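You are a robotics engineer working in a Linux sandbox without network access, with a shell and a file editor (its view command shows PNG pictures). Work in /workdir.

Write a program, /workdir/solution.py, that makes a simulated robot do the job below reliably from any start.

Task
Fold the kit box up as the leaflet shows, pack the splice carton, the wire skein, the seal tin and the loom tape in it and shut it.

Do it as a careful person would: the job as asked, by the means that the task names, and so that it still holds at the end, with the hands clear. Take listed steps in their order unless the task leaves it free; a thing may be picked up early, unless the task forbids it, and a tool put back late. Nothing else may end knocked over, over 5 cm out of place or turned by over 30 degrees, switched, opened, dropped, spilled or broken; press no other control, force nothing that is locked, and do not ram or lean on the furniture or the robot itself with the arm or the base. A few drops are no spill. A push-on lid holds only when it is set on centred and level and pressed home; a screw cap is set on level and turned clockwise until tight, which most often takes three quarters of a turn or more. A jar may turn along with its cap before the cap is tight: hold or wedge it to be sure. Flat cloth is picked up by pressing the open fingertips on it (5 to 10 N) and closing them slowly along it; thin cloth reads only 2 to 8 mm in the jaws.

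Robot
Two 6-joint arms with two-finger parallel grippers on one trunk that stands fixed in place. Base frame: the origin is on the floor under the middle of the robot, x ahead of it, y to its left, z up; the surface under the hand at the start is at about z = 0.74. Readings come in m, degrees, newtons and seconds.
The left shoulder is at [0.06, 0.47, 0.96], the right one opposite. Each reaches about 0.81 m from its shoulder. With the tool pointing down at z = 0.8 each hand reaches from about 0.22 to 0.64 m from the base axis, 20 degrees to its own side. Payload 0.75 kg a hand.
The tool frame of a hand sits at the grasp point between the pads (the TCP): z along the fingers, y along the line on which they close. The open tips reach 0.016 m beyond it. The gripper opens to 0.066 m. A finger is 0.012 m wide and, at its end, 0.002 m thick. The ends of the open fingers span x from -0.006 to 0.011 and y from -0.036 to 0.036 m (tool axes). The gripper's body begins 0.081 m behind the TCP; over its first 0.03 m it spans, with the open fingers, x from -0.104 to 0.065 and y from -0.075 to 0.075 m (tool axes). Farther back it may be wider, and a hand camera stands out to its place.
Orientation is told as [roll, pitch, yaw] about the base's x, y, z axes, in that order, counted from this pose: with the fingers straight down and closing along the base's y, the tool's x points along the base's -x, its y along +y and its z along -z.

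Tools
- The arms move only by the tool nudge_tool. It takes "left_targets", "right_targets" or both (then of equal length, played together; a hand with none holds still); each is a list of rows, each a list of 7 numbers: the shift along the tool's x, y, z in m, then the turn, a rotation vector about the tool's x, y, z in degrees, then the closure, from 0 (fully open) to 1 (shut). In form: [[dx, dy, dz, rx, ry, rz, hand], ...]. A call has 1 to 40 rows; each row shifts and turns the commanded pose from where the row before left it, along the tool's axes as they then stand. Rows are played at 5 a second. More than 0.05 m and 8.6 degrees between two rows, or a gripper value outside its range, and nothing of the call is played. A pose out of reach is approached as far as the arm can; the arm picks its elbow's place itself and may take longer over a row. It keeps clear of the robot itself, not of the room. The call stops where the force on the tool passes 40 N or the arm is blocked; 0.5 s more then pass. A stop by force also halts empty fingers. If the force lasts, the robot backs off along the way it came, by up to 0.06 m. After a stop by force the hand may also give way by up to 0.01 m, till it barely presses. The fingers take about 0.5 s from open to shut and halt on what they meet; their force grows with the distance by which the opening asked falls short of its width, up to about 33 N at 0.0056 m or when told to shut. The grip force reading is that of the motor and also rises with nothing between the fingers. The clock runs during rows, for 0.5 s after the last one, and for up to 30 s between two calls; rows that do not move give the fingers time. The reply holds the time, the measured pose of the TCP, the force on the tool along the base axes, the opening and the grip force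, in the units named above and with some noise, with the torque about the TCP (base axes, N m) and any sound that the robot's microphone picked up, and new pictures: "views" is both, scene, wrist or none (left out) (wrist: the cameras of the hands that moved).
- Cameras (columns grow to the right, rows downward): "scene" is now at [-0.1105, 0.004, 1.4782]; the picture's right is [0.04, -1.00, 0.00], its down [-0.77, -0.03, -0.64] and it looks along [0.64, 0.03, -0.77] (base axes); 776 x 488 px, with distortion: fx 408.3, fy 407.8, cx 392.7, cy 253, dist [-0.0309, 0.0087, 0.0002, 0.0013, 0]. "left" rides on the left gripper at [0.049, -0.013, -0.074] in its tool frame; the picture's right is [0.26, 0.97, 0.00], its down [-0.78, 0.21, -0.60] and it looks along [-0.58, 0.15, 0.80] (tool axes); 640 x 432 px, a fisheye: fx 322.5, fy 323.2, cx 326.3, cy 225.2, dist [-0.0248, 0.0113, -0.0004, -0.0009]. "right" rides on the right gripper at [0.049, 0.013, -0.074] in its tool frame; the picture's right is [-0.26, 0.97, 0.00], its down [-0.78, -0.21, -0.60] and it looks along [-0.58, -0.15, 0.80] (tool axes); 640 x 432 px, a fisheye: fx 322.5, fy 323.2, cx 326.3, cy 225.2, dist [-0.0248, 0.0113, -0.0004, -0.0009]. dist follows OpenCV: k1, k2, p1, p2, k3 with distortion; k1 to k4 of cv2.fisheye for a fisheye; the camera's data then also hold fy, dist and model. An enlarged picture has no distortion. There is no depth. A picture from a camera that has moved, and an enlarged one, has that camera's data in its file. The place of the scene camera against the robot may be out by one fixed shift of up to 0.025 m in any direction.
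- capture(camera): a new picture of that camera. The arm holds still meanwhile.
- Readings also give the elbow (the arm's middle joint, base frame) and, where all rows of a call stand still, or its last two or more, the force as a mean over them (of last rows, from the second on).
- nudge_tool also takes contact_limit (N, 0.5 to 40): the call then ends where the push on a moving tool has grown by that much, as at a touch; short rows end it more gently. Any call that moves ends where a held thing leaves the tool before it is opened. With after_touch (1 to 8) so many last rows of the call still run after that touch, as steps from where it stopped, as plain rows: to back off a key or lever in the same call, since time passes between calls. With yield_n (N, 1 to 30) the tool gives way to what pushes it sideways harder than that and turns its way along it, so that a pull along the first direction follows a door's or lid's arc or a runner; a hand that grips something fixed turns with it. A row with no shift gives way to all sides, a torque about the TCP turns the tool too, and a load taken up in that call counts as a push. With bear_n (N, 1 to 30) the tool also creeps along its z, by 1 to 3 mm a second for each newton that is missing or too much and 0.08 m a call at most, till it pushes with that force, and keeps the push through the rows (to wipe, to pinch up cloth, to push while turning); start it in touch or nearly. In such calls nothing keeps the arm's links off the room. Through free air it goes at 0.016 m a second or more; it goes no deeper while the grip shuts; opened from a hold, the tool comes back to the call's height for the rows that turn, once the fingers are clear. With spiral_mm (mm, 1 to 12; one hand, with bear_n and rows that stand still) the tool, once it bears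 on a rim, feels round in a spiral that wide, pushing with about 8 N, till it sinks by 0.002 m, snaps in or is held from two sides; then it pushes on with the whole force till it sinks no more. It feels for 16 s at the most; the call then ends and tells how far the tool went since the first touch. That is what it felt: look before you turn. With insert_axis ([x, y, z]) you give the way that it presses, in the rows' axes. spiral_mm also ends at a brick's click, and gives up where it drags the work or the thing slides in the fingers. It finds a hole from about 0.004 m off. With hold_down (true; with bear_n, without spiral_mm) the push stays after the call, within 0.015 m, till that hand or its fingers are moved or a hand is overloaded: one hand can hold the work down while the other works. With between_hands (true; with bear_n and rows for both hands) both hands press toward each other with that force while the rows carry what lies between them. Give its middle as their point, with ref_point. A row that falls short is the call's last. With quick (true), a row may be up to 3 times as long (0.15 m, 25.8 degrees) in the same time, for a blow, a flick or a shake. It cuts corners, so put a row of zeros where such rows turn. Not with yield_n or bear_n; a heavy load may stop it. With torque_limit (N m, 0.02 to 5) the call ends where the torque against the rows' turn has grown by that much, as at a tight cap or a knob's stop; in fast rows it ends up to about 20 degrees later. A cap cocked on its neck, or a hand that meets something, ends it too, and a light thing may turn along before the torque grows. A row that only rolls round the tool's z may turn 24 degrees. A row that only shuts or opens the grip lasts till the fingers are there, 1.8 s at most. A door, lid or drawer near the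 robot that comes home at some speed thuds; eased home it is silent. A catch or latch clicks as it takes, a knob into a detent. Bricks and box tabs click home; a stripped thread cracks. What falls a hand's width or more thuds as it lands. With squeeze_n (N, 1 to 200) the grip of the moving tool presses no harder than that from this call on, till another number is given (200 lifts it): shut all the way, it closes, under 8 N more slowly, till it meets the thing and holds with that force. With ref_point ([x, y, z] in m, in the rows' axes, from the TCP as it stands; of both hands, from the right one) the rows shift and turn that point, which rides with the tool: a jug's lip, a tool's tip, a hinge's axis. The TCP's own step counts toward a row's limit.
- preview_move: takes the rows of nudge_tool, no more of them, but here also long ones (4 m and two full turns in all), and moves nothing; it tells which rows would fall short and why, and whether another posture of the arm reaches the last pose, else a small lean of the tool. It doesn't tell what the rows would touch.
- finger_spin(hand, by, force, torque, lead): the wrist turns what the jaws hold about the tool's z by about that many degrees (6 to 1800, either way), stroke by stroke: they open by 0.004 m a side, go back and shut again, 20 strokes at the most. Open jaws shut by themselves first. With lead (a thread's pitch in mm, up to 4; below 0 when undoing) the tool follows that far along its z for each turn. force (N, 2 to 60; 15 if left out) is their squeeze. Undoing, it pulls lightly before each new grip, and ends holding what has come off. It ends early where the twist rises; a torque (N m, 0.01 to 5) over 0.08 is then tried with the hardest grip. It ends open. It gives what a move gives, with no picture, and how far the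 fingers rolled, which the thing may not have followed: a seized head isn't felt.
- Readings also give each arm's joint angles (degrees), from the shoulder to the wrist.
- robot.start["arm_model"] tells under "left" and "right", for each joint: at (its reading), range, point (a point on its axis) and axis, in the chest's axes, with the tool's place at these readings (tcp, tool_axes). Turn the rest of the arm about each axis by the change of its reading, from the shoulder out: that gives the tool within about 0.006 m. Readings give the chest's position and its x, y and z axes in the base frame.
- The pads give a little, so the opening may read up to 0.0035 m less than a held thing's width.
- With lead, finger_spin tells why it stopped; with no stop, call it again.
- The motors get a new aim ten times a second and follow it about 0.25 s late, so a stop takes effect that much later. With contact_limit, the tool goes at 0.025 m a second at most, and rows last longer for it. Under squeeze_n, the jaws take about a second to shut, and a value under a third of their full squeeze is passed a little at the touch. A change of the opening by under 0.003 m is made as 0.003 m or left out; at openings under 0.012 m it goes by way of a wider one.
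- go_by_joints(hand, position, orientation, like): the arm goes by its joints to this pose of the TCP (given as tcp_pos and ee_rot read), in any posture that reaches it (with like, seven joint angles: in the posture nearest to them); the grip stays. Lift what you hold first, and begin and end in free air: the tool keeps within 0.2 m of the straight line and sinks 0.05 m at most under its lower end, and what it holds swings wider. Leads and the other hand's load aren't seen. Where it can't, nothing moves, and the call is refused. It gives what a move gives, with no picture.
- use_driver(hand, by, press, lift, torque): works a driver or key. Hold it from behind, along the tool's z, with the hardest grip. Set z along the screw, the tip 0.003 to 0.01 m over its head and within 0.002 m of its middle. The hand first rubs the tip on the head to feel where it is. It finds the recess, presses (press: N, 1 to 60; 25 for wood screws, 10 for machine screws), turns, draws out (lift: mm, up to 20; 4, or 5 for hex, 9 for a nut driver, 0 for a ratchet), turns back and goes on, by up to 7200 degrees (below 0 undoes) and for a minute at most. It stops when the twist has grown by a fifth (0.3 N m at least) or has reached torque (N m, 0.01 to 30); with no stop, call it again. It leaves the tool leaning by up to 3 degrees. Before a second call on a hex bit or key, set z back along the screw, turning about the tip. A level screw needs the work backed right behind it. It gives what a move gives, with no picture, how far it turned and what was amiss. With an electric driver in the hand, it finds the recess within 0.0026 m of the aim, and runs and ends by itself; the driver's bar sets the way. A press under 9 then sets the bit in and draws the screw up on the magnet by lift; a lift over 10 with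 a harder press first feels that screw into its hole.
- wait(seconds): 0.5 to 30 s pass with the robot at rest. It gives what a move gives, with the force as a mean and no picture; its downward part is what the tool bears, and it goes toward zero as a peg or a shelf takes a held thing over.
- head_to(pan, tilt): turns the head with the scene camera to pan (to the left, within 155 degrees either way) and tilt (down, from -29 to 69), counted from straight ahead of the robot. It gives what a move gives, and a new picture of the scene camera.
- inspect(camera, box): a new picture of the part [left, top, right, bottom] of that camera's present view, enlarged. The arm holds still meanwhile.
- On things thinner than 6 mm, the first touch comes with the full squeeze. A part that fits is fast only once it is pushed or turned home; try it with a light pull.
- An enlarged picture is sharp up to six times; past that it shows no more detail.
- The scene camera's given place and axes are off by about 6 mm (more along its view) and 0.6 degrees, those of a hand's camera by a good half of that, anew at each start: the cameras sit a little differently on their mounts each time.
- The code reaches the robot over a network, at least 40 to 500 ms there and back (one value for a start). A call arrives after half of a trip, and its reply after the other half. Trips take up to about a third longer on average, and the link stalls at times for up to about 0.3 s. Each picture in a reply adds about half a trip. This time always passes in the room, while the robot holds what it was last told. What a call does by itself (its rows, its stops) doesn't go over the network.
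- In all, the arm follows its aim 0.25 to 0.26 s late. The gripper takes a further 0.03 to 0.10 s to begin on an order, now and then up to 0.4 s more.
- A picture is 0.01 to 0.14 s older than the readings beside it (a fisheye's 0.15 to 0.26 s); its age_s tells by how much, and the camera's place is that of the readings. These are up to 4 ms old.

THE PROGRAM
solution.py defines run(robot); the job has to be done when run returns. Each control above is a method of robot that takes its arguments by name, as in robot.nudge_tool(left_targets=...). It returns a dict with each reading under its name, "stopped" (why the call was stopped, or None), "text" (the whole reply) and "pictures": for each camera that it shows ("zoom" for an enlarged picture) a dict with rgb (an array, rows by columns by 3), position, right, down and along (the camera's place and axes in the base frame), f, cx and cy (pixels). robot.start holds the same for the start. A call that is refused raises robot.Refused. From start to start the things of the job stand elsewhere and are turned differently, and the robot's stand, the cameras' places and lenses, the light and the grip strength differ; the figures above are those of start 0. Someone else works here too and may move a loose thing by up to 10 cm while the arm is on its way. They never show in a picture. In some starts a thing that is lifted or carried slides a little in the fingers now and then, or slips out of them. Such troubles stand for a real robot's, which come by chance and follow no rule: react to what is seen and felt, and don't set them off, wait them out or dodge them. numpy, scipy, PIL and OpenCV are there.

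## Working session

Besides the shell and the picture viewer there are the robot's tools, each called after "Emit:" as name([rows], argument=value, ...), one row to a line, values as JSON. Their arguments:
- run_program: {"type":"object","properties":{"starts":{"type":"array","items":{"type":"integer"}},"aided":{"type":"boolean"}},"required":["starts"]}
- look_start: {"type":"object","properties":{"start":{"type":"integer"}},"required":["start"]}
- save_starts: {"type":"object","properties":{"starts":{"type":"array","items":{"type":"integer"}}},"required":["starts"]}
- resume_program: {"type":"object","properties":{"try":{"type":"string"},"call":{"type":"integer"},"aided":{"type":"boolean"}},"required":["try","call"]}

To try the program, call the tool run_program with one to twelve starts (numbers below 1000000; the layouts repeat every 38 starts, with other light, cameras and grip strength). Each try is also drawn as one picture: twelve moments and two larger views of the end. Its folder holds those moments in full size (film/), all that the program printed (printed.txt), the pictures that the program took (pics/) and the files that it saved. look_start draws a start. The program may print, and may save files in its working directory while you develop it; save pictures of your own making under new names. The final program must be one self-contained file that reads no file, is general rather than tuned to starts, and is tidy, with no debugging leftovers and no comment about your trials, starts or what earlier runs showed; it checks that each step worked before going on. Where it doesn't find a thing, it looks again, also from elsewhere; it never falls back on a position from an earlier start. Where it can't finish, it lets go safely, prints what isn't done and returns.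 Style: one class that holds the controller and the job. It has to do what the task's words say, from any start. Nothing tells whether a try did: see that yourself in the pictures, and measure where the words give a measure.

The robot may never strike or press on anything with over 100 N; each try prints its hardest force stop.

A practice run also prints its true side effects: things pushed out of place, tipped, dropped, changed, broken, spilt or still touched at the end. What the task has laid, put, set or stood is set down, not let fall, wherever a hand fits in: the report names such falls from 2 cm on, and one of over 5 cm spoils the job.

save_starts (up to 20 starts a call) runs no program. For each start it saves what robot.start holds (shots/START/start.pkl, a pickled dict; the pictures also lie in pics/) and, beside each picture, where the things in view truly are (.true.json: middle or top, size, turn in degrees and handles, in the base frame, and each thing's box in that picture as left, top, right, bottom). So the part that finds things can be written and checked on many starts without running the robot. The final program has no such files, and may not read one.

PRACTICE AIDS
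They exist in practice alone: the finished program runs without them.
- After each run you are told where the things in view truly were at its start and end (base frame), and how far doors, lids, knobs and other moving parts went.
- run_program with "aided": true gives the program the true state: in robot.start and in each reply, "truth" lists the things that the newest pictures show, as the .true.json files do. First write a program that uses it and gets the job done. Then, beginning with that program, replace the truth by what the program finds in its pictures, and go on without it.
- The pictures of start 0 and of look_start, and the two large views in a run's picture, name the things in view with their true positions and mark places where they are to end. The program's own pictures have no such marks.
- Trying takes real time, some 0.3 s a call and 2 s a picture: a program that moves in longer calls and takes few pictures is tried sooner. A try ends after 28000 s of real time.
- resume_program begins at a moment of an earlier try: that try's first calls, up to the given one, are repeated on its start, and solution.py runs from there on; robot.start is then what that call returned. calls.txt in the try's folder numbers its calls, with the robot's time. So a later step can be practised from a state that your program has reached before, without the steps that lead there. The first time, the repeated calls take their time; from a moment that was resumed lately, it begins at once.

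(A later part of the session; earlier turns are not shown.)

```bash
cd /workdir && wc -l src/*.py && cat src/a_geom.py
```

```text
  255 src/a_geom.py
  160 src/b_vision.py
  192 src/c_motion.py
  134 src/d_look.py
  293 src/e_fold.py
  103 src/f_things.py
  209 src/g_job.py
   91 src/z_dev.py
 1437 total
"""Folds the kit box, packs the four things and shuts it.

Lengths are in mm, angles in degrees and forces in N. The box frame has its origin under the middle
of the box's floor, x away from the robot and y toward the lid. Where the lid lies to the robot's
right, that frame is mirrored and the hands swap their parts.
"""
import re
from collections import namedtuple
from contextlib import suppress
from functools import partial
from itertools import combinations, product

import cv2
import numpy as np
from scipy.ndimage import distance_transform_edt, map_coordinates, minimum_filter1d
from scipy.optimize import least_squares
from scipy.spatial.transform import Rotation

DEG = np.pi / 180
X, Y, Z = np.eye(3)
NONE = np.zeros(3)
HANDS = ('left', 'right')
TABLE_Z = 740.0


def unit(v):
    return np.asarray(v, float) / np.linalg.norm(v)


def turn(vector):
    """Rotation matrix of a rotation vector."""
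    return cv2.Rodrigues(np.asarray(vector, float) * DEG)[0]


def turn_vector(matrix):
    return Rotation.from_matrix(matrix).as_rotvec() / DEG


def sin(angle):
    return np.sin(angle * DEG)


def cos(angle):
    return np.cos(angle * DEG)


def bearing(v):
    return np.arctan2(v[1], v[0]) / DEG


def sweep(start, end, step):
    """Values from just after start to end, at most step apart."""
    return np.linspace(start, end, int(abs(end - start) / step) + 2)[1:]


# ---------------------------------------------------------------------------------------- arms

Arm = namedtuple('Arm', 'shoulder upper fore hand')
Aim = namedtuple('Aim', 'joints gap force sent sense push')  # sent: the joints, led by friction and by the push
Way = namedtuple('Way', 'point axes gap force', defaults=(NONE,))  # point: midway between the tips

OPEN = 66.0
TIP = np.array([2.0, 0.0, 16.0])                            # end of the fingers, from the TCP
TOOL = np.array([[0, 0, 1], [0, 1, 0], [-1, 0, 0]], float)  # tool axes in the last link
CORNERS = np.array([[x, y, -0.8] for x in (-2.7, 6.5) for y in (-OPEN / 2, OPEN / 2)])  # of the open fingers' ends
BODY = np.array([[x, s * y, z] for s in (-1, 1)              # corners of the gripper's body, from the tips
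                 for x, y, z in ((20, 75, -97), (-24, 75, -97), (63, 30, -86), (-106, 45, -121))])
STIFFNESS = np.array([46, 240, 150, 60, 200, 30]) * 1000 * DEG  # N mm per degree
JOINT_LOW = np.array([-170, -175, 12, -170, -100, -170])
JOINT_HIGH = np.array([170, -11, 162, 170, 122, 170])


def forward(arm, joints):
    """Fingertip, tool axes and the fingertip's Jacobian (mm per radian)."""
    frame, point, pivots, axes = np.eye(3), arm.shoulder, [], []
    for axis, angle, length in zip((Z, Y, Y, X, Y, X), joints, (0, arm.upper, arm.fore, 0, 0, arm.hand)):
        pivots.append(point)
        axes.append(frame @ axis)
        frame = frame @ turn(axis * angle)
        point = point + length * frame[:, 0]
    tip = point + frame @ TOOL @ TIP
    return tip, frame @ TOOL, np.cross(axes, tip - np.array(pivots)).T


def to_wrist(arm, tip, axes):
    return tip - axes @ (TIP + arm.hand * Z) - arm.shoulder


def inverse(arm, tip, axes):
    """Joint angles, elbow up, that put the fingertip there or as near as the arm reaches."""
    wrist = to_wrist(arm, tip, axes)
    a, b, far = arm.upper, arm.fore, np.linalg.norm(wrist)
    rise = np.arcsin(wrist[2] / far) + np.arccos(min(1, (a * a + far * far - b * b) / (2 * a * far)))
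    bend = np.arccos(min(1, (far * far - a * a - b * b) / (2 * a * b)))
    rest = (turn(Z * bearing(wrist)) @ turn(Y * (bend - rise) / DEG)).T @ axes @ TOOL.T
    return np.array([bearing(wrist) * DEG, -rise, bend, np.arctan2(rest[1, 0], -rest[2, 0]),
                     np.arccos(np.clip(rest[0, 0], -1, 1)), np.arctan2(rest[0, 1], rest[0, 2])]) / DEG


def lag(arm, joints, sense):
    """How far each joint trails its aim, by friction and sag; sense is the way it last went, from -1 to 1."""
    reach = arm.upper * cos(joints[1]) + arm.fore * cos(joints[1] + joints[2])
    return sense * (0.12, reach / 600, 0.35, 0.22, 0.28, 0.14) + (0, (290 - reach) / 420, 0, 0, 0, 0)


def tool(yaw, lean_x=0, lean_y=0):
    """Axes of a downward tool turned by yaw, then leant so that it points toward +x and +y."""
    slope = np.tan(np.array([lean_x, lean_y]) * DEG)
    steep = max(np.hypot(*slope), 1e-9)
    lean = np.array([slope[1], -slope[0], 0]) / steep * np.arctan(steep) / DEG
    return turn(lean) @ turn(Z * yaw) @ np.diag([-1.0, 1, -1])


def by_finger(point, axes, side, force=NONE, gap=OPEN):
    """The waypoint that puts one fingertip, the one toward side, at point."""
    return Way(point - np.sign(axes[:, 1] @ side) * axes[:, 1] * gap / 2, axes, gap, force)


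def backed(way, distance):
    return way._replace(point=way.point - distance * way.axes[:, 2])


def fouls(way, points, behind):
    """Whether the gripper touches any of the points, from so far behind its fingertips on."""
    x, y, z = ((points - way.point) @ way.axes).T
    fingers = (z > -115) & (abs(x) < np.minimum(10 - 0.36 * z, 35)) & (abs(y) < way.gap / 2 + 5 - 0.46 * z)
    body = (z < np.interp(x, (-40, -30), (-105, -72))) & (abs(x + 21) < 100) & (abs(y) < np.where(abs(x) < 35, 88, 58))
    return ((fingers | body) & (z < -behind)).any()


def astride(first, second, force=NONE):
    """The waypoint that puts the fingertips at two points, from as high as can be."""
    across = unit(second - first)
    down = unit(across * across[2] - Z)
    return Way((first + second) / 2, np.c_[np.cross(across, down), across, down], np.linalg.norm(second - first), force)


# ----------------------------------------------------------------------------------------- box

Panel = namedtuple('Panel', 'parent hinge out depth outline')
CARD = 2.8


def blank():
    """The panels of the flat blank, each with the middle of its crease and the way out from it."""
    panels = {}

    def add(name, parent, hinge, out, outline):
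        hinge, outline = np.r_[hinge, 0.0], np.c_[np.array(outline), np.zeros(len(outline))]
        if cv2.contourArea(outline[:, :2].astype('f4'), True) < 0:
            outline = outline[::-1]
        panels[name] = Panel(parent, hinge, out, ((outline - hinge) @ out).max(), outline)

    def across(name, parent, y0, y1, half0, half1):
        add(name, parent, (0, y0), np.sign(y1) * Y, [(half0, y0), (half1, y1), (-half1, y1), (-half0, y0)])

    across('floor', None, -96.5, 96.6, 91.5, 91.5)
    across('front wall', 'floor', -96.5, -144.5, 93, 93)
    across('wall top', 'front wall', -144.5, -151.3, 88.8, 88.8)
    across('inner wall', 'wall top', -151.3, -196.6, 88.8, 85.8)
    across('back wall', 'floor', 96.6, 144.6, 91.5, 91.5)
    across('lid', 'back wall', 144.6, 327.5, 87.3, 87.3)
    across('flap', 'lid', 327.5, 366.7, 82, 70.5)
    for side, s in (('near', -1), ('far', 1)):
        for name, parent, hinge, out, outline in (
                ('side', 'floor', (91.5, 0), s * X, [(91.5, -93.2), (139.6, -93.2), (139.6, 93.2), (91.5, 93.2)]),
                ('front ear', side + ' side', (116.4, -93.2), -Y,
                 [(95, -93.2), (137.8, -93.2), (137.8, -132.8), (128, -152.5), (95, -152.5)]),
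                ('back ear', side + ' side', (116.4, 93.2), Y,
                 [(95, 93.2), (137.8, 93.2), (137.8, 129), (128, 148), (95, 148)]),
                ('wing', 'lid', (87.3, 235.2), s * X,
                 [(87.3, 150.7), (95.5, 152), (104, 157.3), (112, 166), (120.3, 179), (126.8, 193.7),
                  (126.8, 305), (87.3, 319.7)])):
            add(f'{side} {name}', parent, np.array(hinge) * (s, 1), out, np.array(outline) * (s, 1))
    return panels


PANELS = blank()
CREASES = [name for name in PANELS if name != 'floor']
FLAT = dict.fromkeys(CREASES, 0.0)
FRONT = ['front wall', 'wall top', 'inner wall']
COVER = ['back wall', 'lid', 'flap']
SIDES = ['far side', 'near side']
EARS = ['far front ear', 'near front ear', 'far back ear', 'near back ear']
WINGS = ['far wing', 'near wing']
SURVEY = [(330, 150, 130, 0, 0, 0), (400, 200, 90, 0, -15, 25), (330, 170, 65, 0, 0, 48), (420, 180, 80, 45, 5, 20),
          (440, 150, 100, 85, 0, 5), (340, 150, 70, 80, 20, 0), (350, 120, 60, 10, 20, 10), (380, 100, 110, -45, 10, 25),
          (420, 100, 90, -75, 0, 30), (410, 130, 150, -10, -15, 20)]  # from where a hand views the blank: place, yaw and leans
WALL_GRIP = Way(np.array([-20, -93, 20.0]), tool(0, 20), 0)


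def panel_frame(box, name):
    """Rotation and shift from the flat blank to the box frame; box holds the angle of each crease."""
    panel = PANELS[name]
    if panel.parent is None:
        return np.eye(3), Z * CARD / 2
    rotation, shift = panel_frame(box, panel.parent)
    fold = turn(np.array([panel.out[1], -panel.out[0], 0]) * box[name])
    return rotation @ fold, shift + rotation @ (panel.hinge - fold @ panel.hinge)


def on_panel(box, name, point):
    """Where a point of the flat blank lies on the folded box."""
    rotation, shift = panel_frame(box, name)
    return rotation @ point + shift


def rim(name):
    """Points, 3 mm apart, along the cut edge that comes to face up."""
    outline = PANELS[name].outline
    return np.vstack([np.linspace(a, b, int(np.linalg.norm(b - a) / 3), endpoint=False)
                      for a, b in zip(outline, np.roll(outline, 1, 0)) if min(abs(a[0]), abs(b[0])) > 110])


def blank_distances():
    """The distance from the flat blank's outline, below zero inside it, on a half-millimetre grid."""
    inside = np.zeros((1200, 1800), 'u1')
    tabs = [np.array([(33, -195), (35, -200), (66, -200), (68, -195)]) * (s, 1) for s in (-1, 1)]
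    for outline in tabs + [panel.outline[:, :2] for panel in PANELS.values()]:
        cv2.fillConvexPoly(inside, np.rint(2 * (outline + (300, 360)))[:, ::-1].astype('i4'), 1)
    inside = cv2.morphologyEx(inside, cv2.MORPH_CLOSE, np.ones((15, 15)))
    return (cv2.distanceTransform(1 - inside, cv2.DIST_L2, 0) - cv2.distanceTransform(inside, cv2.DIST_L2, 0) + inside) / 2


BLANK = blank_distances()
SLABS = {name: np.vstack([panel.outline + s * CARD / 2 * Z for s in (-1, 1)]) for name, panel in PANELS.items()}
FACES = {name: np.linspace(*np.linspace(*(np.array([(x, y, 0) for y in np.sort(panel.outline[:, 1])[[0, -1]]])
                                          for x in np.sort(panel.outline[:, 0])[[0, -1]]), 10, axis=1), 10).reshape(-1, 3)
         for name, panel in PANELS.items()}
RIMS = {name: rim(name) for name in SIDES + EARS + WINGS}


def off_blank(points):
    return map_coordinates(BLANK, 2 * np.moveaxis(points[..., :2] + (300, 360), -1, 0), order=1, mode='nearest')


# -------------------------------------------------------------------------------------- things

GRIP_HEIGHT = 6.0  # of the fingertips over a thing's foot
Shape = namedtuple('Shape', 'length width foot top square', defaults=(False,))
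Thing = namedtuple('Thing', 'body colour mark slot')  # mark: the part that has that colour; slot: its place in the box
THINGS = {'splice carton': Thing(Shape(70, 42, 0, 20, True), 'yellow', Shape(70, 42, 0, 20, True), (33, 33)),
          'wire skein': Thing(Shape(100, 46, 0, 18), 'red', Shape(90, 43, 4, 13), (-33, 29)),
          'loom tape': Thing(Shape(54, 54, 0, 19), 'card', Shape(38, 38, 19, 19), (32, -40)),
          'seal tin': Thing(Shape(51, 51, 0, 19), 'green', Shape(49, 49, 14, 19), (-33, -50))}


def solid(shape, place):
    """Points round the foot and the top of a shape that stands on the table at x, y and yaw."""
    angles = np.arange(0, 360, 15)
    ring = np.c_[cos(angles), sin(angles), 0 * angles]
    if shape.square:
        ring /= abs(ring).max(1, keepdims=True)
    ring = ring * (shape.length / 2, shape.width / 2, 0) @ turn(Z * place[2]).T
    return np.vstack([ring + (*place[:2], TABLE_Z + height) for height in (shape.foot, shape.top)])
```

```bash
cd /workdir && cat src/c_motion.py
```

```text
class BoxJob:
    """The controller and the job. A step that goes amiss raises RuntimeError."""

    def __init__(self, robot):
        self.robot, self.reading = robot, robot.start
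        self.arm = {}
        for hand in HANDS:
            model = robot.start['arm_model'][hand]
            points = 1000 * np.array([model['point'][1], model['point'][3], model['point'][5], model['tcp']])
            self.arm[hand] = Arm(points[0] + 1000 * np.array(robot.start['chest position']),
                                 *np.linalg.norm(np.diff(points, axis=0), axis=1))
        self.offset = {hand: np.zeros(6) for hand in HANDS}  # true joint angles less read ones
        self.mount = {'scene': np.zeros(6)}  # shift and turn: the scene camera's error, the others' place on the tool
        self.aim = {hand: self.at_rest(hand, OPEN) for hand in HANDS}
        self.box = {'x': 0.0, 'y': 0.0, 'yaw': 0.0, **FLAT}  # as it is taken to be
        self.seen = dict(self.box)  # as it was last seen
        self.mirror = np.eye(3)
        self.clicks = 0
        self.scene = self.table = self.edge = None  # the whole scene, and what it tells of the table
        self.leaflet = GRID[-1, :, 0]
        self.places = {}  # x, y and yaw of each thing, in the base frame
        self.front, self.rear = 'right', 'left'  # the hands at the front wall's end and at the lid's

    # ------------------------------------------------------------------------------ controller

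    def read_joints(self, hand):
        axes = Rotation.from_euler('xyz', self.reading[hand + '_ee_rot'], degrees=True).as_matrix() @ tool(0)
        return inverse(self.arm[hand], 1000 * np.array(self.reading[hand + '_tcp_pos']) + axes @ TIP, axes)

    def at_rest(self, hand, gap):
        """The aim of an arm that was told to stay where it stands."""
        joints = self.read_joints(hand)
        return Aim(joints, gap, NONE, joints, 0, 0)

    def frame(self, box=None):
        """Axes and origin of the box frame in the base frame."""
        box = box or self.box
        return turn(Z * box['yaw']) @ self.mirror, np.array([box['x'], box['y'], TABLE_Z])

    def joints_for(self, hand, way):
        axes, origin = self.frame()
        return inverse(self.arm[hand], origin + axes @ way.point, axes @ way.axes @ self.mirror) - self.offset[hand]

    def way_of(self, hand, joints=None):
        """The hand's aim, or its pose at these joint readings, as a waypoint in the box frame."""
        axes, origin = self.frame()
        tip, held, _ = forward(self.arm[hand], (self.aim[hand].joints if joints is None else joints) + self.offset[hand])
        return Way(axes.T @ (tip - origin), axes.T @ held @ self.mirror, self.aim[hand].gap, axes.T @ self.aim[hand].force)

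    def local(self, points):
        """Points of the base frame in the box frame."""
        axes, origin = self.frame()
        return (points - origin) @ axes

    def where(self, hand):
        return self.way_of(hand, self.read_joints(hand)).point

    def at_leaflet(self, points):
        """Whether any point of the base frame reaches the leaflet, which leans back."""
        return (points[:, 0] - 0.55 * (points[:, 2] - TABLE_Z) > np.interp(points[:, 1], GRID[0, :, 1], self.leaflet)).any()

    def line(self, hand, ways, pace=10, start=None):
        """Rows of joints, opening and force that lead straight through the waypoints, pace mm a row."""
        last, rows = start or self.way_of(hand), []
        for way in ways:
            swing = turn_vector(way.axes @ last.axes.T)
            count = int(max(np.linalg.norm(way.point - last.point) / pace, np.linalg.norm(swing) / 6,
                            np.linalg.norm(way.force - last.force) / 5)) + 1
            for t in np.arange(1, count + 1) / count:
                between = Way(last.point + t * (way.point - last.point), turn(t * swing) @ last.axes, way.gap)
                force = self.frame()[0] @ (last.force + t * (way.force - last.force))
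                rows.append((self.joints_for(hand, between), way.gap, force))
            last = way
        return rows

    def swing(self, hand, joints, gap, start=None, track=None):
        """Rows that lead through free air by the joints. The fingertips keep to a straight line or a given track,
        and rise where the gripper would meet the box or the leaflet."""
        def bring(between, aim):
            for _ in range(3):
                tip, axes, jacobian = forward(arm, between + self.offset[hand])
                lever = jacobian[:, :3]
                between[:3] += np.linalg.solve(lever.T @ lever + 900 * np.eye(3), lever.T @ (aim - tip)) / DEG
            return axes

        arm, path = self.arm[hand], np.linspace(self.aim[hand].joints if start is None else start, joints, 25)
        tips = np.linspace(*(forward(arm, path[end] + self.offset[hand])[0] for end in (0, -1)), 25)
        if track is not None:
            tips = self.frame()[1] + track @ self.frame()[0].T
        box, held = np.vstack(self.on_box(self.box, FACES)), []
        for i, (tip, between) in enumerate(zip(tips, path)):
            held.append(bring(between, tip))
            while 0 < i < 24 and (fouls(Way(tip, held[-1], gap), box, 70) or self.at_leaflet(tip + BODY @ held[-1].T)):
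                tip += 8 * Z
            bring(between, tip)
        steps = [max(np.linalg.norm(shift) / 36, np.linalg.norm(turn_vector(a.T @ b)) / 7, abs(change).max() / 12, 1e-6)
                 for shift, a, b, change in zip(np.diff(tips, axis=0), held, held[1:], np.diff(path, axis=0))]
        cost = np.cumsum([0, *steps])
        return [(np.array([np.interp(c, cost, angles) for angles in path.T]), gap, NONE) for c in sweep(0, cost[-1], 1)]

    def row(self, hand, joints, gap, force):
        """One row for the robot. The aim leads by the joints' friction and by what the force bends them."""
        arm, last = self.arm[hand], self.aim[hand]
        tip, axes, jacobian = forward(arm, joints + self.offset[hand])
        if (joints < JOINT_LOW).any() or (joints > JOINT_HIGH).any() or (tip + BODY @ axes.T)[:, 2].min() < TABLE_Z + 8:
            raise RuntimeError(f'the {hand} arm does not reach')
        push = jacobian.T @ force / STIFFNESS
        sense = np.clip(last.sense + 15 * (joints + push - last.joints - last.push), -1, 1)
        sent = joints + push + lag(arm, joints, sense)
        tip, axes, _ = forward(arm, last.sent)
        while True:
            new_tip, new_axes, _ = forward(arm, sent)
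            shift, swing = axes.T @ (new_tip - new_axes @ TIP - tip + axes @ TIP), turn_vector(axes.T @ new_axes)
            if np.linalg.norm(shift) < 49 and np.linalg.norm(swing) < 8.5:
                break
            sent = sent + (last.sent - sent) / 8
        self.aim[hand] = Aim(joints, gap, force, sent, sense, push)
        return [float(v) for v in (*shift / 1000, *swing, np.clip(1 - gap / OPEN, 0, 1))]

    def play(self, paths, settle=0, loaded=False, **options):
        """Plays each hand's rows, and then as many still ones as settle says."""
        first, count = 0, max(map(len, paths.values())) + settle
        while first < count:
            last, before = min(count, first + 40), dict(self.aim)
            try:
                self.hear(self.robot.nudge_tool(**options, **{
                    hand + '_targets': [self.row(hand, *rows[min(i, len(rows) - 1)]) for i in range(first, last)]
                    for hand, rows in paths.items()}))
            except (RuntimeError, self.robot.Refused):
                self.aim = before
                raise
            stopped = self.reading['stopped'] or ''
            if stopped or 'now the measured' in self.reading['text']:
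                slipped = re.search(r'row (\d+).*left the tool', stopped)  # as a wall that gives way does, too
                self.aim.update({hand: self.at_rest(hand, self.aim[hand].gap) for hand in HANDS})
                if loaded or not slipped:
                    raise RuntimeError(f'a move was cut short ({stopped})')
                last = first + max(1, int(slipped[1]) - 2)
                paths = {**{hand: [aim[:3]] for hand, aim in before.items()}, **paths}
            first = last

    def hear(self, reading):
        self.reading = reading
        self.clicks += sum(sounds.count('click') for sounds in re.findall('heard:.*', reading['text']))

    def move(self, hand, ways, pace=10, settle=0, **options):
        self.play({hand: self.line(hand, ways, pace)}, settle, **options)

    def bear(self, hand, ways):
        """Goes through waypoints that press down, at the height at which the fingers are found to rest."""
        sunk = 0
        for way in ways:
            self.move(hand, [way._replace(point=way.point + sunk * Z)])
            sunk = np.clip(self.where(hand)[2] - way.point[2], -8, 8)

    def follow(self, ways, change, pace=20, settle=0):
        """Changes the box's place and creases step by step. ways gives each hand's waypoint for the box as it is."""
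        start = dict(self.box)

        def rows_at(share):
            self.box.update({key: start[key] + share * (end - start[key]) for key, end in change.items()})
            return [(self.joints_for(hand, way()), way().gap, self.frame()[0] @ way().force) for hand, way in ways.items()]

        count = 1
        for hand, *rows in zip(ways, *map(rows_at, np.linspace(0, 1, 5))):
            tips, axes, _ = zip(*(forward(self.arm[hand], row[0]) for row in rows))
            count = max(count, np.linalg.norm(np.diff(tips, axis=0), axis=1).sum() / pace,
                        sum(np.linalg.norm(turn_vector(a.T @ b)) for a, b in zip(axes, axes[1:])) / 7)
        self.play(dict(zip(ways, zip(*map(rows_at, sweep(0, 1, 1 / count))))), settle)

    def approach(self, hand, way, back):
        """Goes through the air to a place back from the waypoint, then straight to it."""
        entry = way._replace(point=way.point + back)
        self.play({hand: self.swing(hand, self.joints_for(hand, entry), way.gap) + self.line(hand, [way], 20, entry)})

    def withdraw(self, hand, *shifts, gap=None):
        """Eases off and draws the hand back by one shift after the other."""
        way = self.way_of(hand)
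        self.move(hand, [Way(way.point + shift, way.axes, way.gap if gap is None else gap)
                         for shift in np.cumsum([NONE, *shifts], axis=0)], 25)

    def park(self, *hands, aside=0):
        """Takes the hands out of the camera's view of the table."""
        rests = {hand: np.array([(aside - 8) * (1 if hand == 'left' else -1), -78, 90, 0, 75, 0.0]) for hand in hands}
        paths = {hand: self.swing(hand, rest, self.aim[hand].gap) for hand, rest in rests.items() if abs(rest - self.aim[hand].joints).max() > 2}
        if paths:
            self.play(paths)

    def wait(self, seconds):
        self.hear(self.robot.wait(seconds=seconds))
```

```bash
cd /workdir && cat src/e_fold.py
```

```text
    # --------------------------------------------------------------------------------- folding

    def hold(self, hand, x, y, axes, force=11):
        """Presses a point of the blank flat on the table with the shut fingers."""
        name = 'lid' if y > PANELS['lid'].hinge[1] else 'floor'
        arc = [on_panel({key: angle * share for key, angle in self.box.items()}, name, np.array([x, y, CARD / 2]))
               for share in np.linspace(1, 0, 6 if name == 'lid' else 1)]
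        self.approach(hand, Way(arc[0] + 12 * Z, axes, 0), 90 * Z)
        self.move(hand, [Way(point, axes, 0) for point in arc] + [Way(arc[-1], axes, 0, -force * Z)])

    def touch_down(self, hand, way):
        """Feels for the table at the waypoint. Returns how far from it the fingers came to rest."""
        for height in (0, -3, -6, -9, -12):
            self.move(hand, [way._replace(point=way.point + height * Z)], 4)
            miss = self.where(hand) - way.point
            if miss[2] - height > 3.5:
                return miss
        raise RuntimeError('the fingers did not meet the table')

    def slide_to_end(self, hand, name, x, axes):
        """Slides a fingertip along the table up to the end of a panel. It goes on a circle round the shoulder:
        pushed away from the shoulder, it digs in or rides over. Returns that end, and how far off it was met."""
        panel, (frame, origin) = PANELS[name], self.frame()
        out, end = panel.out, panel.hinge * Y + panel.depth * panel.out + x * X
        slide = unit(frame.T @ np.cross(Z, origin + frame @ end - self.arm[hand].shoulder))
        slide *= -np.sign(slide @ out)
        run_up = 9 * slide / (slide @ out)
        self.approach(hand, by_finger(end + run_up + 14 * Z, axes, out), 70 * Z)
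        miss = self.touch_down(hand, by_finger(end + run_up, axes, out))
        self.move(hand, [by_finger(end + miss, axes, out, 4 * slide + up * Z) for up in sweep(-2.6, -1, 0.3)], 4)
        miss[:2] = (self.where(hand) - by_finger(end, axes, out).point)[:2]
        return end, miss

    def scoop_ear(self, hand, name):
        """Rubs the end of a flat ear up with a fingertip until its crease takes a set."""
        panel, axes, rise = PANELS[name], tool(0, 0, 12), 54
        out, (end, miss) = panel.out, self.slide_to_end(hand, name, 111 * np.sign(panel.hinge[0]) + 4, axes)

        def way(arc, share=1.0):
            rotation, shift = panel_frame({**FLAT, name: arc / panel.depth / DEG}, name)
            return by_finger(rotation @ (end - CARD / 2 * Z) + shift + miss, axes, out,
                             share * rotation @ (min(arc / 19, 1.3) * Z - 5 * out))

        self.move(hand, [way(arc) for arc in (0, 0, 1, 2, 4, 6, 9, 12, 15, *sweep(15, rise, 5))], settle=2)
        self.move(hand, [way(rise * (1 + 2 * share) / 3, share) for share in sweep(1, 0, 0.2)])
        self.withdraw(hand, 20 * out, 40 * Z)
        self.box[name] = 24

    def scoop_front(self, hand):
        """Rubs the end of the inner wall up. The fingertip rolls over its corner, which lifts the edge off the table."""
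        def axes(arc):
            return (turn(Z * np.interp(arc, (16, 20), (-7, 8))) @ turn(X * np.interp(arc, (4, 16), (10, 22)))
                    @ turn(Y * np.interp(arc, (4, 16), (-2, 28))) @ tool(0))

        def way(arc, share=1.0):
            rotation, shift = panel_frame({**FLAT, 'front wall': arc / 100 / DEG}, 'inner wall')
            off = miss - 6 * (axes(arc) - axes(0))[:, 0] - np.clip((arc - 30) / 6, 0, 10) * Z
            return by_finger(rotation @ (end - CARD / 2 * Z) + shift + off, axes(arc), -Y,
                             share * rotation @ (min(arc / 12, 2.4) * Z + np.interp(arc, (20, 70), (6, 3)) * Y))

        end, miss = self.slide_to_end(hand, 'inner wall', 0, axes(0))
        for arcs in ([0, 0, 1, 2, 4], sweep(4, 16, 2.1), [18, 20], [25, 30, 35], sweep(35, 110, 6)):
            self.move(hand, [way(arc) for arc in arcs])
        self.move(hand, [way(110 * (1 + 2 * share) / 3, share) for share in sweep(1, 0, 0.2)])
        self.withdraw(hand, -25 * Y, 40 * Z)
        self.box['front wall'] = 23

    def lever_side(self, hand, side, ear):
        """Slides a finger under the scooped ear, pinches it and levers the side off the table with it."""
        out, rest, angle = PANELS[side].out, self.box[side], 52
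        spot, axes = PANELS[ear].hinge + 2 * out - 26 * Y, turn(X * 45) @ tool(0, -10 * out[0])

        def way(fold, gap, force=0):
            roll = turn(np.cross(out, Z) * fold)
            point = on_panel({**self.box, ear: 45, side: fold}, ear, spot)
            return Way(point, roll @ axes, gap, force * roll @ unit(2 * Z - out))

        self.approach(hand, by_finger(spot - 48 * Y + 7 * Z, axes, -Y, gap=40), 30 * Z - 10 * Y)
        self.move(hand, [by_finger(spot - 12 * Y + 7 * Z, axes, -Y, gap=40),
                         by_finger(way(rest, 0).point - 6 * Z, axes, -Y, gap=26), way(rest, 14)] + [way(rest, 0)] * 3)
        self.move(hand, [way(fold, 0, 3) for fold in sweep(rest, angle, 5)] + [way(angle, 0, 3)] * 10)
        self.move(hand, [way(fold, 0) for fold in sweep(angle, angle / 2, 5)] + [way(angle / 2, 30)] * 2)
        self.withdraw(hand, -60 * way(angle / 2, 0).axes[:, 2])
        self.box.update({side: 25, ear: 23})

    def pinch(self, name, point, axes, gap=0, force=NONE):
        """The waypoint that rides on a panel, given as on the flat blank."""
        rotation, shift = panel_frame(self.box, name)
        return Way(rotation @ point + shift, rotation @ axes, gap, rotation @ force)

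    def bend(self, hand, name, point, axes, bent, sprung):
        """Pinches a panel that stands in the air, takes the creases to the angles in bent, and lets go at sprung."""
        grip = partial(self.pinch, name, point, axes)
        clear = 400 - point[1]
        self.approach(hand, grip(50), -clear * grip().axes[:, 2])
        self.move(hand, [grip()], settle=2)
        self.follow({hand: grip}, bent, settle=8)
        self.follow({hand: grip}, sprung)
        self.withdraw(hand, NONE, -clear * grip().axes[:, 2], gap=40)

    def push_over(self, hand, name, along, stance, angle):
        """Pushes a half-raised panel on past upright with one finger and keeps it there while its crease yields.
        stance lists the panel's angle and, for each, the tool's yaw and leans."""
        panel, rest = PANELS[name], self.box[name]
        foot, bite = panel.hinge + along + CARD / 2 * Z, 12
        folds, *leans = np.transpose(stance)

        def way(fold, force, back=0):
            axes = tool(*(np.interp(fold, folds, values) for values in leans))
            up = cos(fold) * panel.out + sin(fold) * Z
            ahead = cos(fold) * Z - sin(fold) * panel.out
            point = foot + panel.depth * up - bite * (Z if fold < 90 else up) - CARD / 2 * ahead
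            if fold < 90:
                ahead = (cos(fold) * Z / 2 - panel.out) / (cos(fold) ** 2 / 2 + sin(fold))
            back += 6 * abs(axes[:, 0] @ panel.out)
            return by_finger(point + back * panel.out, axes, panel.out, force * ahead, 56)

        def resistance(fold):
            return min(5 * (fold - rest), 90 + fold / 2) / (panel.depth - bite * (fold > 90))

        self.approach(hand, way(rest, 0, 12), 80 * Z)
        for part in np.array_split(np.r_[rest, sweep(rest, angle, 8)], 5):
            self.move(hand, [way(fold, resistance(fold)) for fold in part])
        self.wait(6)
        self.move(hand, [way(fold, resistance(angle) * (fold - 90) / (angle - 90)) for fold in sweep(angle, 90, 12)])
        self.withdraw(hand, 70 * Z)
        self.box[name] = 82

    def push_ear(self, hand, name, axes, angle):
        """Sweeps an ear of a standing side inward by its end, with the shut fingers, and keeps it there."""
        panel, rest = PANELS[name], self.box[name]
        spot = panel.hinge + (panel.depth - 9) * panel.out + 4 * np.sign(panel.hinge[0]) * X

        def way(fold, force=0.0):
            rotation, shift = panel_frame({**self.box, name: fold}, name)
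            return Way(rotation @ (spot - 10 * Z) + shift, axes, 0, force * rotation[:, 2])

        self.approach(hand, way(rest - 16), 80 * Z)
        for folds in (sweep(rest - 16, rest + 35, 12), sweep(rest + 35, angle, 12)):
            self.move(hand, [way(fold, np.clip((fold - rest) / 20, 0, 1.5)) for fold in folds], 12)
            if np.linalg.norm(self.where(hand) - self.way_of(hand).point) > 12:
                raise RuntimeError(f'the {name} is caught')
        self.wait(2.5)
        self.move(hand, [way(fold) for fold in sweep(angle, 60, 20)], 18)
        self.withdraw(hand, 80 * Z)
        self.box[name] = 0.57 * angle

    def tap_side(self, hand, name):
        """Nudges a standing side upright from outside."""
        out, axes = PANELS[name].out, tool(0, 0, 8)
        point = PANELS[name].hinge + 8 * out - 60 * Y + 36 * Z
        self.approach(hand, Way(point + 28 * out, axes, 0), 60 * Z)
        self.move(hand, [Way(point, axes, 0, -1.5 * out)], settle=4)
        self.withdraw(hand, 20 * out, 60 * Z)
        self.box[name] = 86

    def roll_front(self, hand):
        """Stands the scooped front wall up and rolls its inner wall over the ears. One finger leads the inner
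        wall, and the other comes to back the front wall."""
        def raising(fold, force, back=0):
            end = on_panel({'front wall': fold, 'wall top': 0, 'inner wall': 0}, 'inner wall', -196 * Y - 2 * Z)
            return leading(end[1] - back, end[2] - 16, 25, OPEN, force * Y)

        def leading(y, z, lean, gap, force):
            return by_finger(y * Y + z * Z, tool(0, 0, lean), Y, force, gap)

        rest = self.box['front wall']
        self.approach(hand, raising(rest, 0, 12), 30 * Z - 10 * Y)
        self.move(hand, [raising(rest, 0)] + [raising(fold, 1) for fold in sweep(rest, 90, 8)])
        self.move(hand, [leading(-80, 80, 30, OPEN, 2 * Y), leading(-68, 68, 35, OPEN, Y - 3 * Z),
                         leading(-63, 55, 40, OPEN, -4 * Z), leading(-68, 40, 50, 54, -4 * Z)])
        self.move(hand, [leading(-76, 41, 50, 40, -6 * Z), leading(-76, 41, 50, 40, Y - 20 * Z)], settle=6)
        self.move(hand, [leading(-76, 41, 50, 40, -3 * Z), leading(-72, 33, 25, 31, -2 * Z),
                         leading(-71, 24, 0, 28, -2 * Z), leading(-71, 13, -3, 28, -2 * Z)])

    def seat_tabs(self, hand):
        """Squeezes the double wall low down, where the tabs ride over the floor, and strokes them into their slots."""
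        self.move(hand, [Way(-93 * Y + 14 * Z, tool(0), 0)], settle=5)
        point = self.where(hand)
        self.move(hand, [Way(point, tool(0), 0)] * 5 + [Way(point, tool(0), 0, -push * Z) for push in sweep(0, 14, 2)],
                  settle=3, squeeze_n=6)
        self.move(hand, [Way(self.where(hand), tool(0), OPEN)], settle=3, squeeze_n=200)
        self.withdraw(hand, 70 * Z)
        self.box.update(dict.fromkeys(FRONT, 90))

    def press_wall(self, hand):
        """Presses the top of the double wall level."""
        way = Way(-91 * Y + 52 * Z, tool(90), 50)
        self.approach(hand, way._replace(point=way.point + 10 * Z), 30 * Z)
        self.move(hand, [way._replace(force=-push * Z) for push in (5, 10, 20)], settle=3)
        self.withdraw(hand, 70 * Z)

    def grip_front(self):
        """Takes the box by its double wall."""
        self.approach(self.front, WALL_GRIP._replace(gap=28), 60 * Z)
        self.move(self.front, [WALL_GRIP], settle=3)
        if not 0.005 < self.reading[self.front + '_finger_gap'] < 0.012:
            raise RuntimeError('the fingers missed the front wall')

    def leave_box(self, work):
        """Slides the box, held by its double wall, to where it stands for that work, and lets go."""
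        self.follow({self.front: lambda: WALL_GRIP}, self.stand(work), 12, 1)
        self.withdraw(self.front, NONE, NONE, 70 * Z, gap=28)
        self.park(self.front)

    def raise_lid(self):
        """One hand tips the box up so that a finger of the other gets under the flap and stands the back wall up."""
        def tipped(angle=0):
            roll, edge = turn(X * angle), PANELS['front wall'].hinge
            return Way(edge + roll @ (WALL_GRIP.point - edge), roll @ WALL_GRIP.axes, 0, -2 * Z)

        def lifting(back=0):
            slope = self.box['back wall'] + self.box['lid']
            return by_finger(on_panel(self.box, 'flap', np.array([0, 340 + back, 5])),
                             tool(0, 0, np.interp(slope, (35, 100), (-55, -25))), Y, gap=max(OPEN - slope, 36))

        ways = {self.front: tipped, self.rear: lifting}
        self.approach(self.rear, lifting(36), 40 * Z)
        self.move(self.front, [tipped(12)])
        self.move(self.rear, [lifting()])
        self.move(self.front, [tipped()])
        self.follow(ways, {'back wall': 15, 'lid': 8})
        self.follow(ways, {**self.stand('lid'), 'back wall': 90})
        self.follow(ways, {'lid': 30}, settle=8)
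        self.follow(ways, {'back wall': 42, 'lid': 16})
        self.move(self.rear, [lifting(70)], 25)
        self.box.update({'back wall': 35, 'lid': 12})

    def flatten_wing(self, name, angle):
        """One finger pins the lid on the table, and the other swings round it and lays the wing over."""
        out = PANELS[name].out

        def way(inward, height, force=0, share=0, pinned=18):
            spot = (PANELS[name].hinge @ out - pinned) * out + 327 * Y + CARD / 2 * Z
            pin = on_panel({key: fold * share for key, fold in self.box.items()}, 'lid', spot)
            aside = (pinned - inward) * out + height * Z
            return astride(pin + aside - np.sqrt(OPEN ** 2 - aside @ aside) * Y, pin, -force * Z)

        def laying(fold, force):
            return way(-27 * cos(fold) - 6, min(24, 27 * sin(fold)), force)

        slope = self.box['back wall'] + self.box['lid']
        self.approach(self.rear, way(-55, 5, 0, 1 + 6 / slope, 9), 50 * Z)
        self.move(self.rear, [way(-55, 5, 0, fold / slope, 9) for fold in sweep(slope, 0, 8)], 16)
        self.bear(self.rear, [way(-44, 4, 8), way(-36, 4, 12), way(-28, 12, 13), way(-20, 19, 13)]
                  + [laying(fold, 13) for fold in sweep(70, angle, 18)])
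        self.wait(2)
        self.move(self.rear, [laying(fold, 8) for fold in sweep(angle, 50, 20)])
        self.withdraw(self.rear, 100 * Z - 20 * Y)
        self.box.update({'back wall': 0, 'lid': 3, name: 92})

    def lower_lid(self):
        """One hand backs the front wall. The other swings the lid over and ends astride its crease."""
        def pushing(back=0):
            slope = self.box['back wall'] + self.box['lid']
            far, lean = (np.interp(slope, (70, 93, 120, 140, 160, 180), values)
                         for values in ((170, 35, 50, 56, 59, 63), (55, 55, 55, 48, 32, 13)))
            point = on_panel(self.box, 'lid', PANELS['lid'].hinge + far * Y - (CARD / 2 + back) * Z)
            return by_finger(point, tool(0, 0, -lean), -Y)

        self.approach(self.front, Way(-100 * Y + 25 * Z, tool(0, 0, 45), 0), 40 * Z - 40 * Y)
        self.approach(self.rear, pushing(15), 90 * Y + 20 * Z)
        for change in ({'back wall': 58, 'lid': 14}, {'back wall': 79, 'lid': 14}, {'back wall': 90, 'lid': 25}, {'lid': 50}, {'lid': 70}):
            self.follow({self.rear: pushing}, change, 14)

    def tuck_flap(self):
        """One hand backs the back wall. The other, astride the flap's crease, turns the flap in and presses the lid home."""
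        def effort():
            return np.clip((self.box['flap'] - rest) / 10, 0, 4) * Y

        def top():
            return on_panel(self.box, 'lid', PANELS['flap'].hinge - 25 * Y - CARD / 2 * Z)

        def tucking():
            return astride(on_panel(self.box, 'flap', PANELS['flap'].hinge + 24 * Y - CARD / 2 * Z), top(), effort() - Z)

        def backing():
            return by_finger(98 * Y + 36 * Z, tool(0, 0, -42), Y, -effort())

        rest, ways = self.box['flap'], {self.rear: backing, self.front: tucking}
        self.withdraw(self.front, -50 * Y + 40 * Z, 115 * Z)
        self.box['lid'] = 69
        self.approach(self.front, tucking(), 70 * Z + 28 * Y)
        self.move(self.rear, [backing()])
        self.follow(ways, {'flap': 112}, 3, settle=2)
        self.follow(ways, {'flap': 105, 'lid': 82}, 5, settle=1)
        self.play({self.rear: self.line(self.rear, [backing()._replace(force=NONE)]),
                   self.front: self.line(self.front, [by_finger(top(), tool(0, 0, 10), Y, -Z, 50)])}, 1)
        self.box.update(lid=90, flap=90)
        self.move(self.front, [by_finger(top(), tool(0, 0, 10), Y, -push * Z, 50) for push in (2, 4)], 6, settle=3)
        self.withdraw(self.rear, 10 * Y + 10 * Z, 80 * Z)
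        self.withdraw(self.front, 90 * Z)
```

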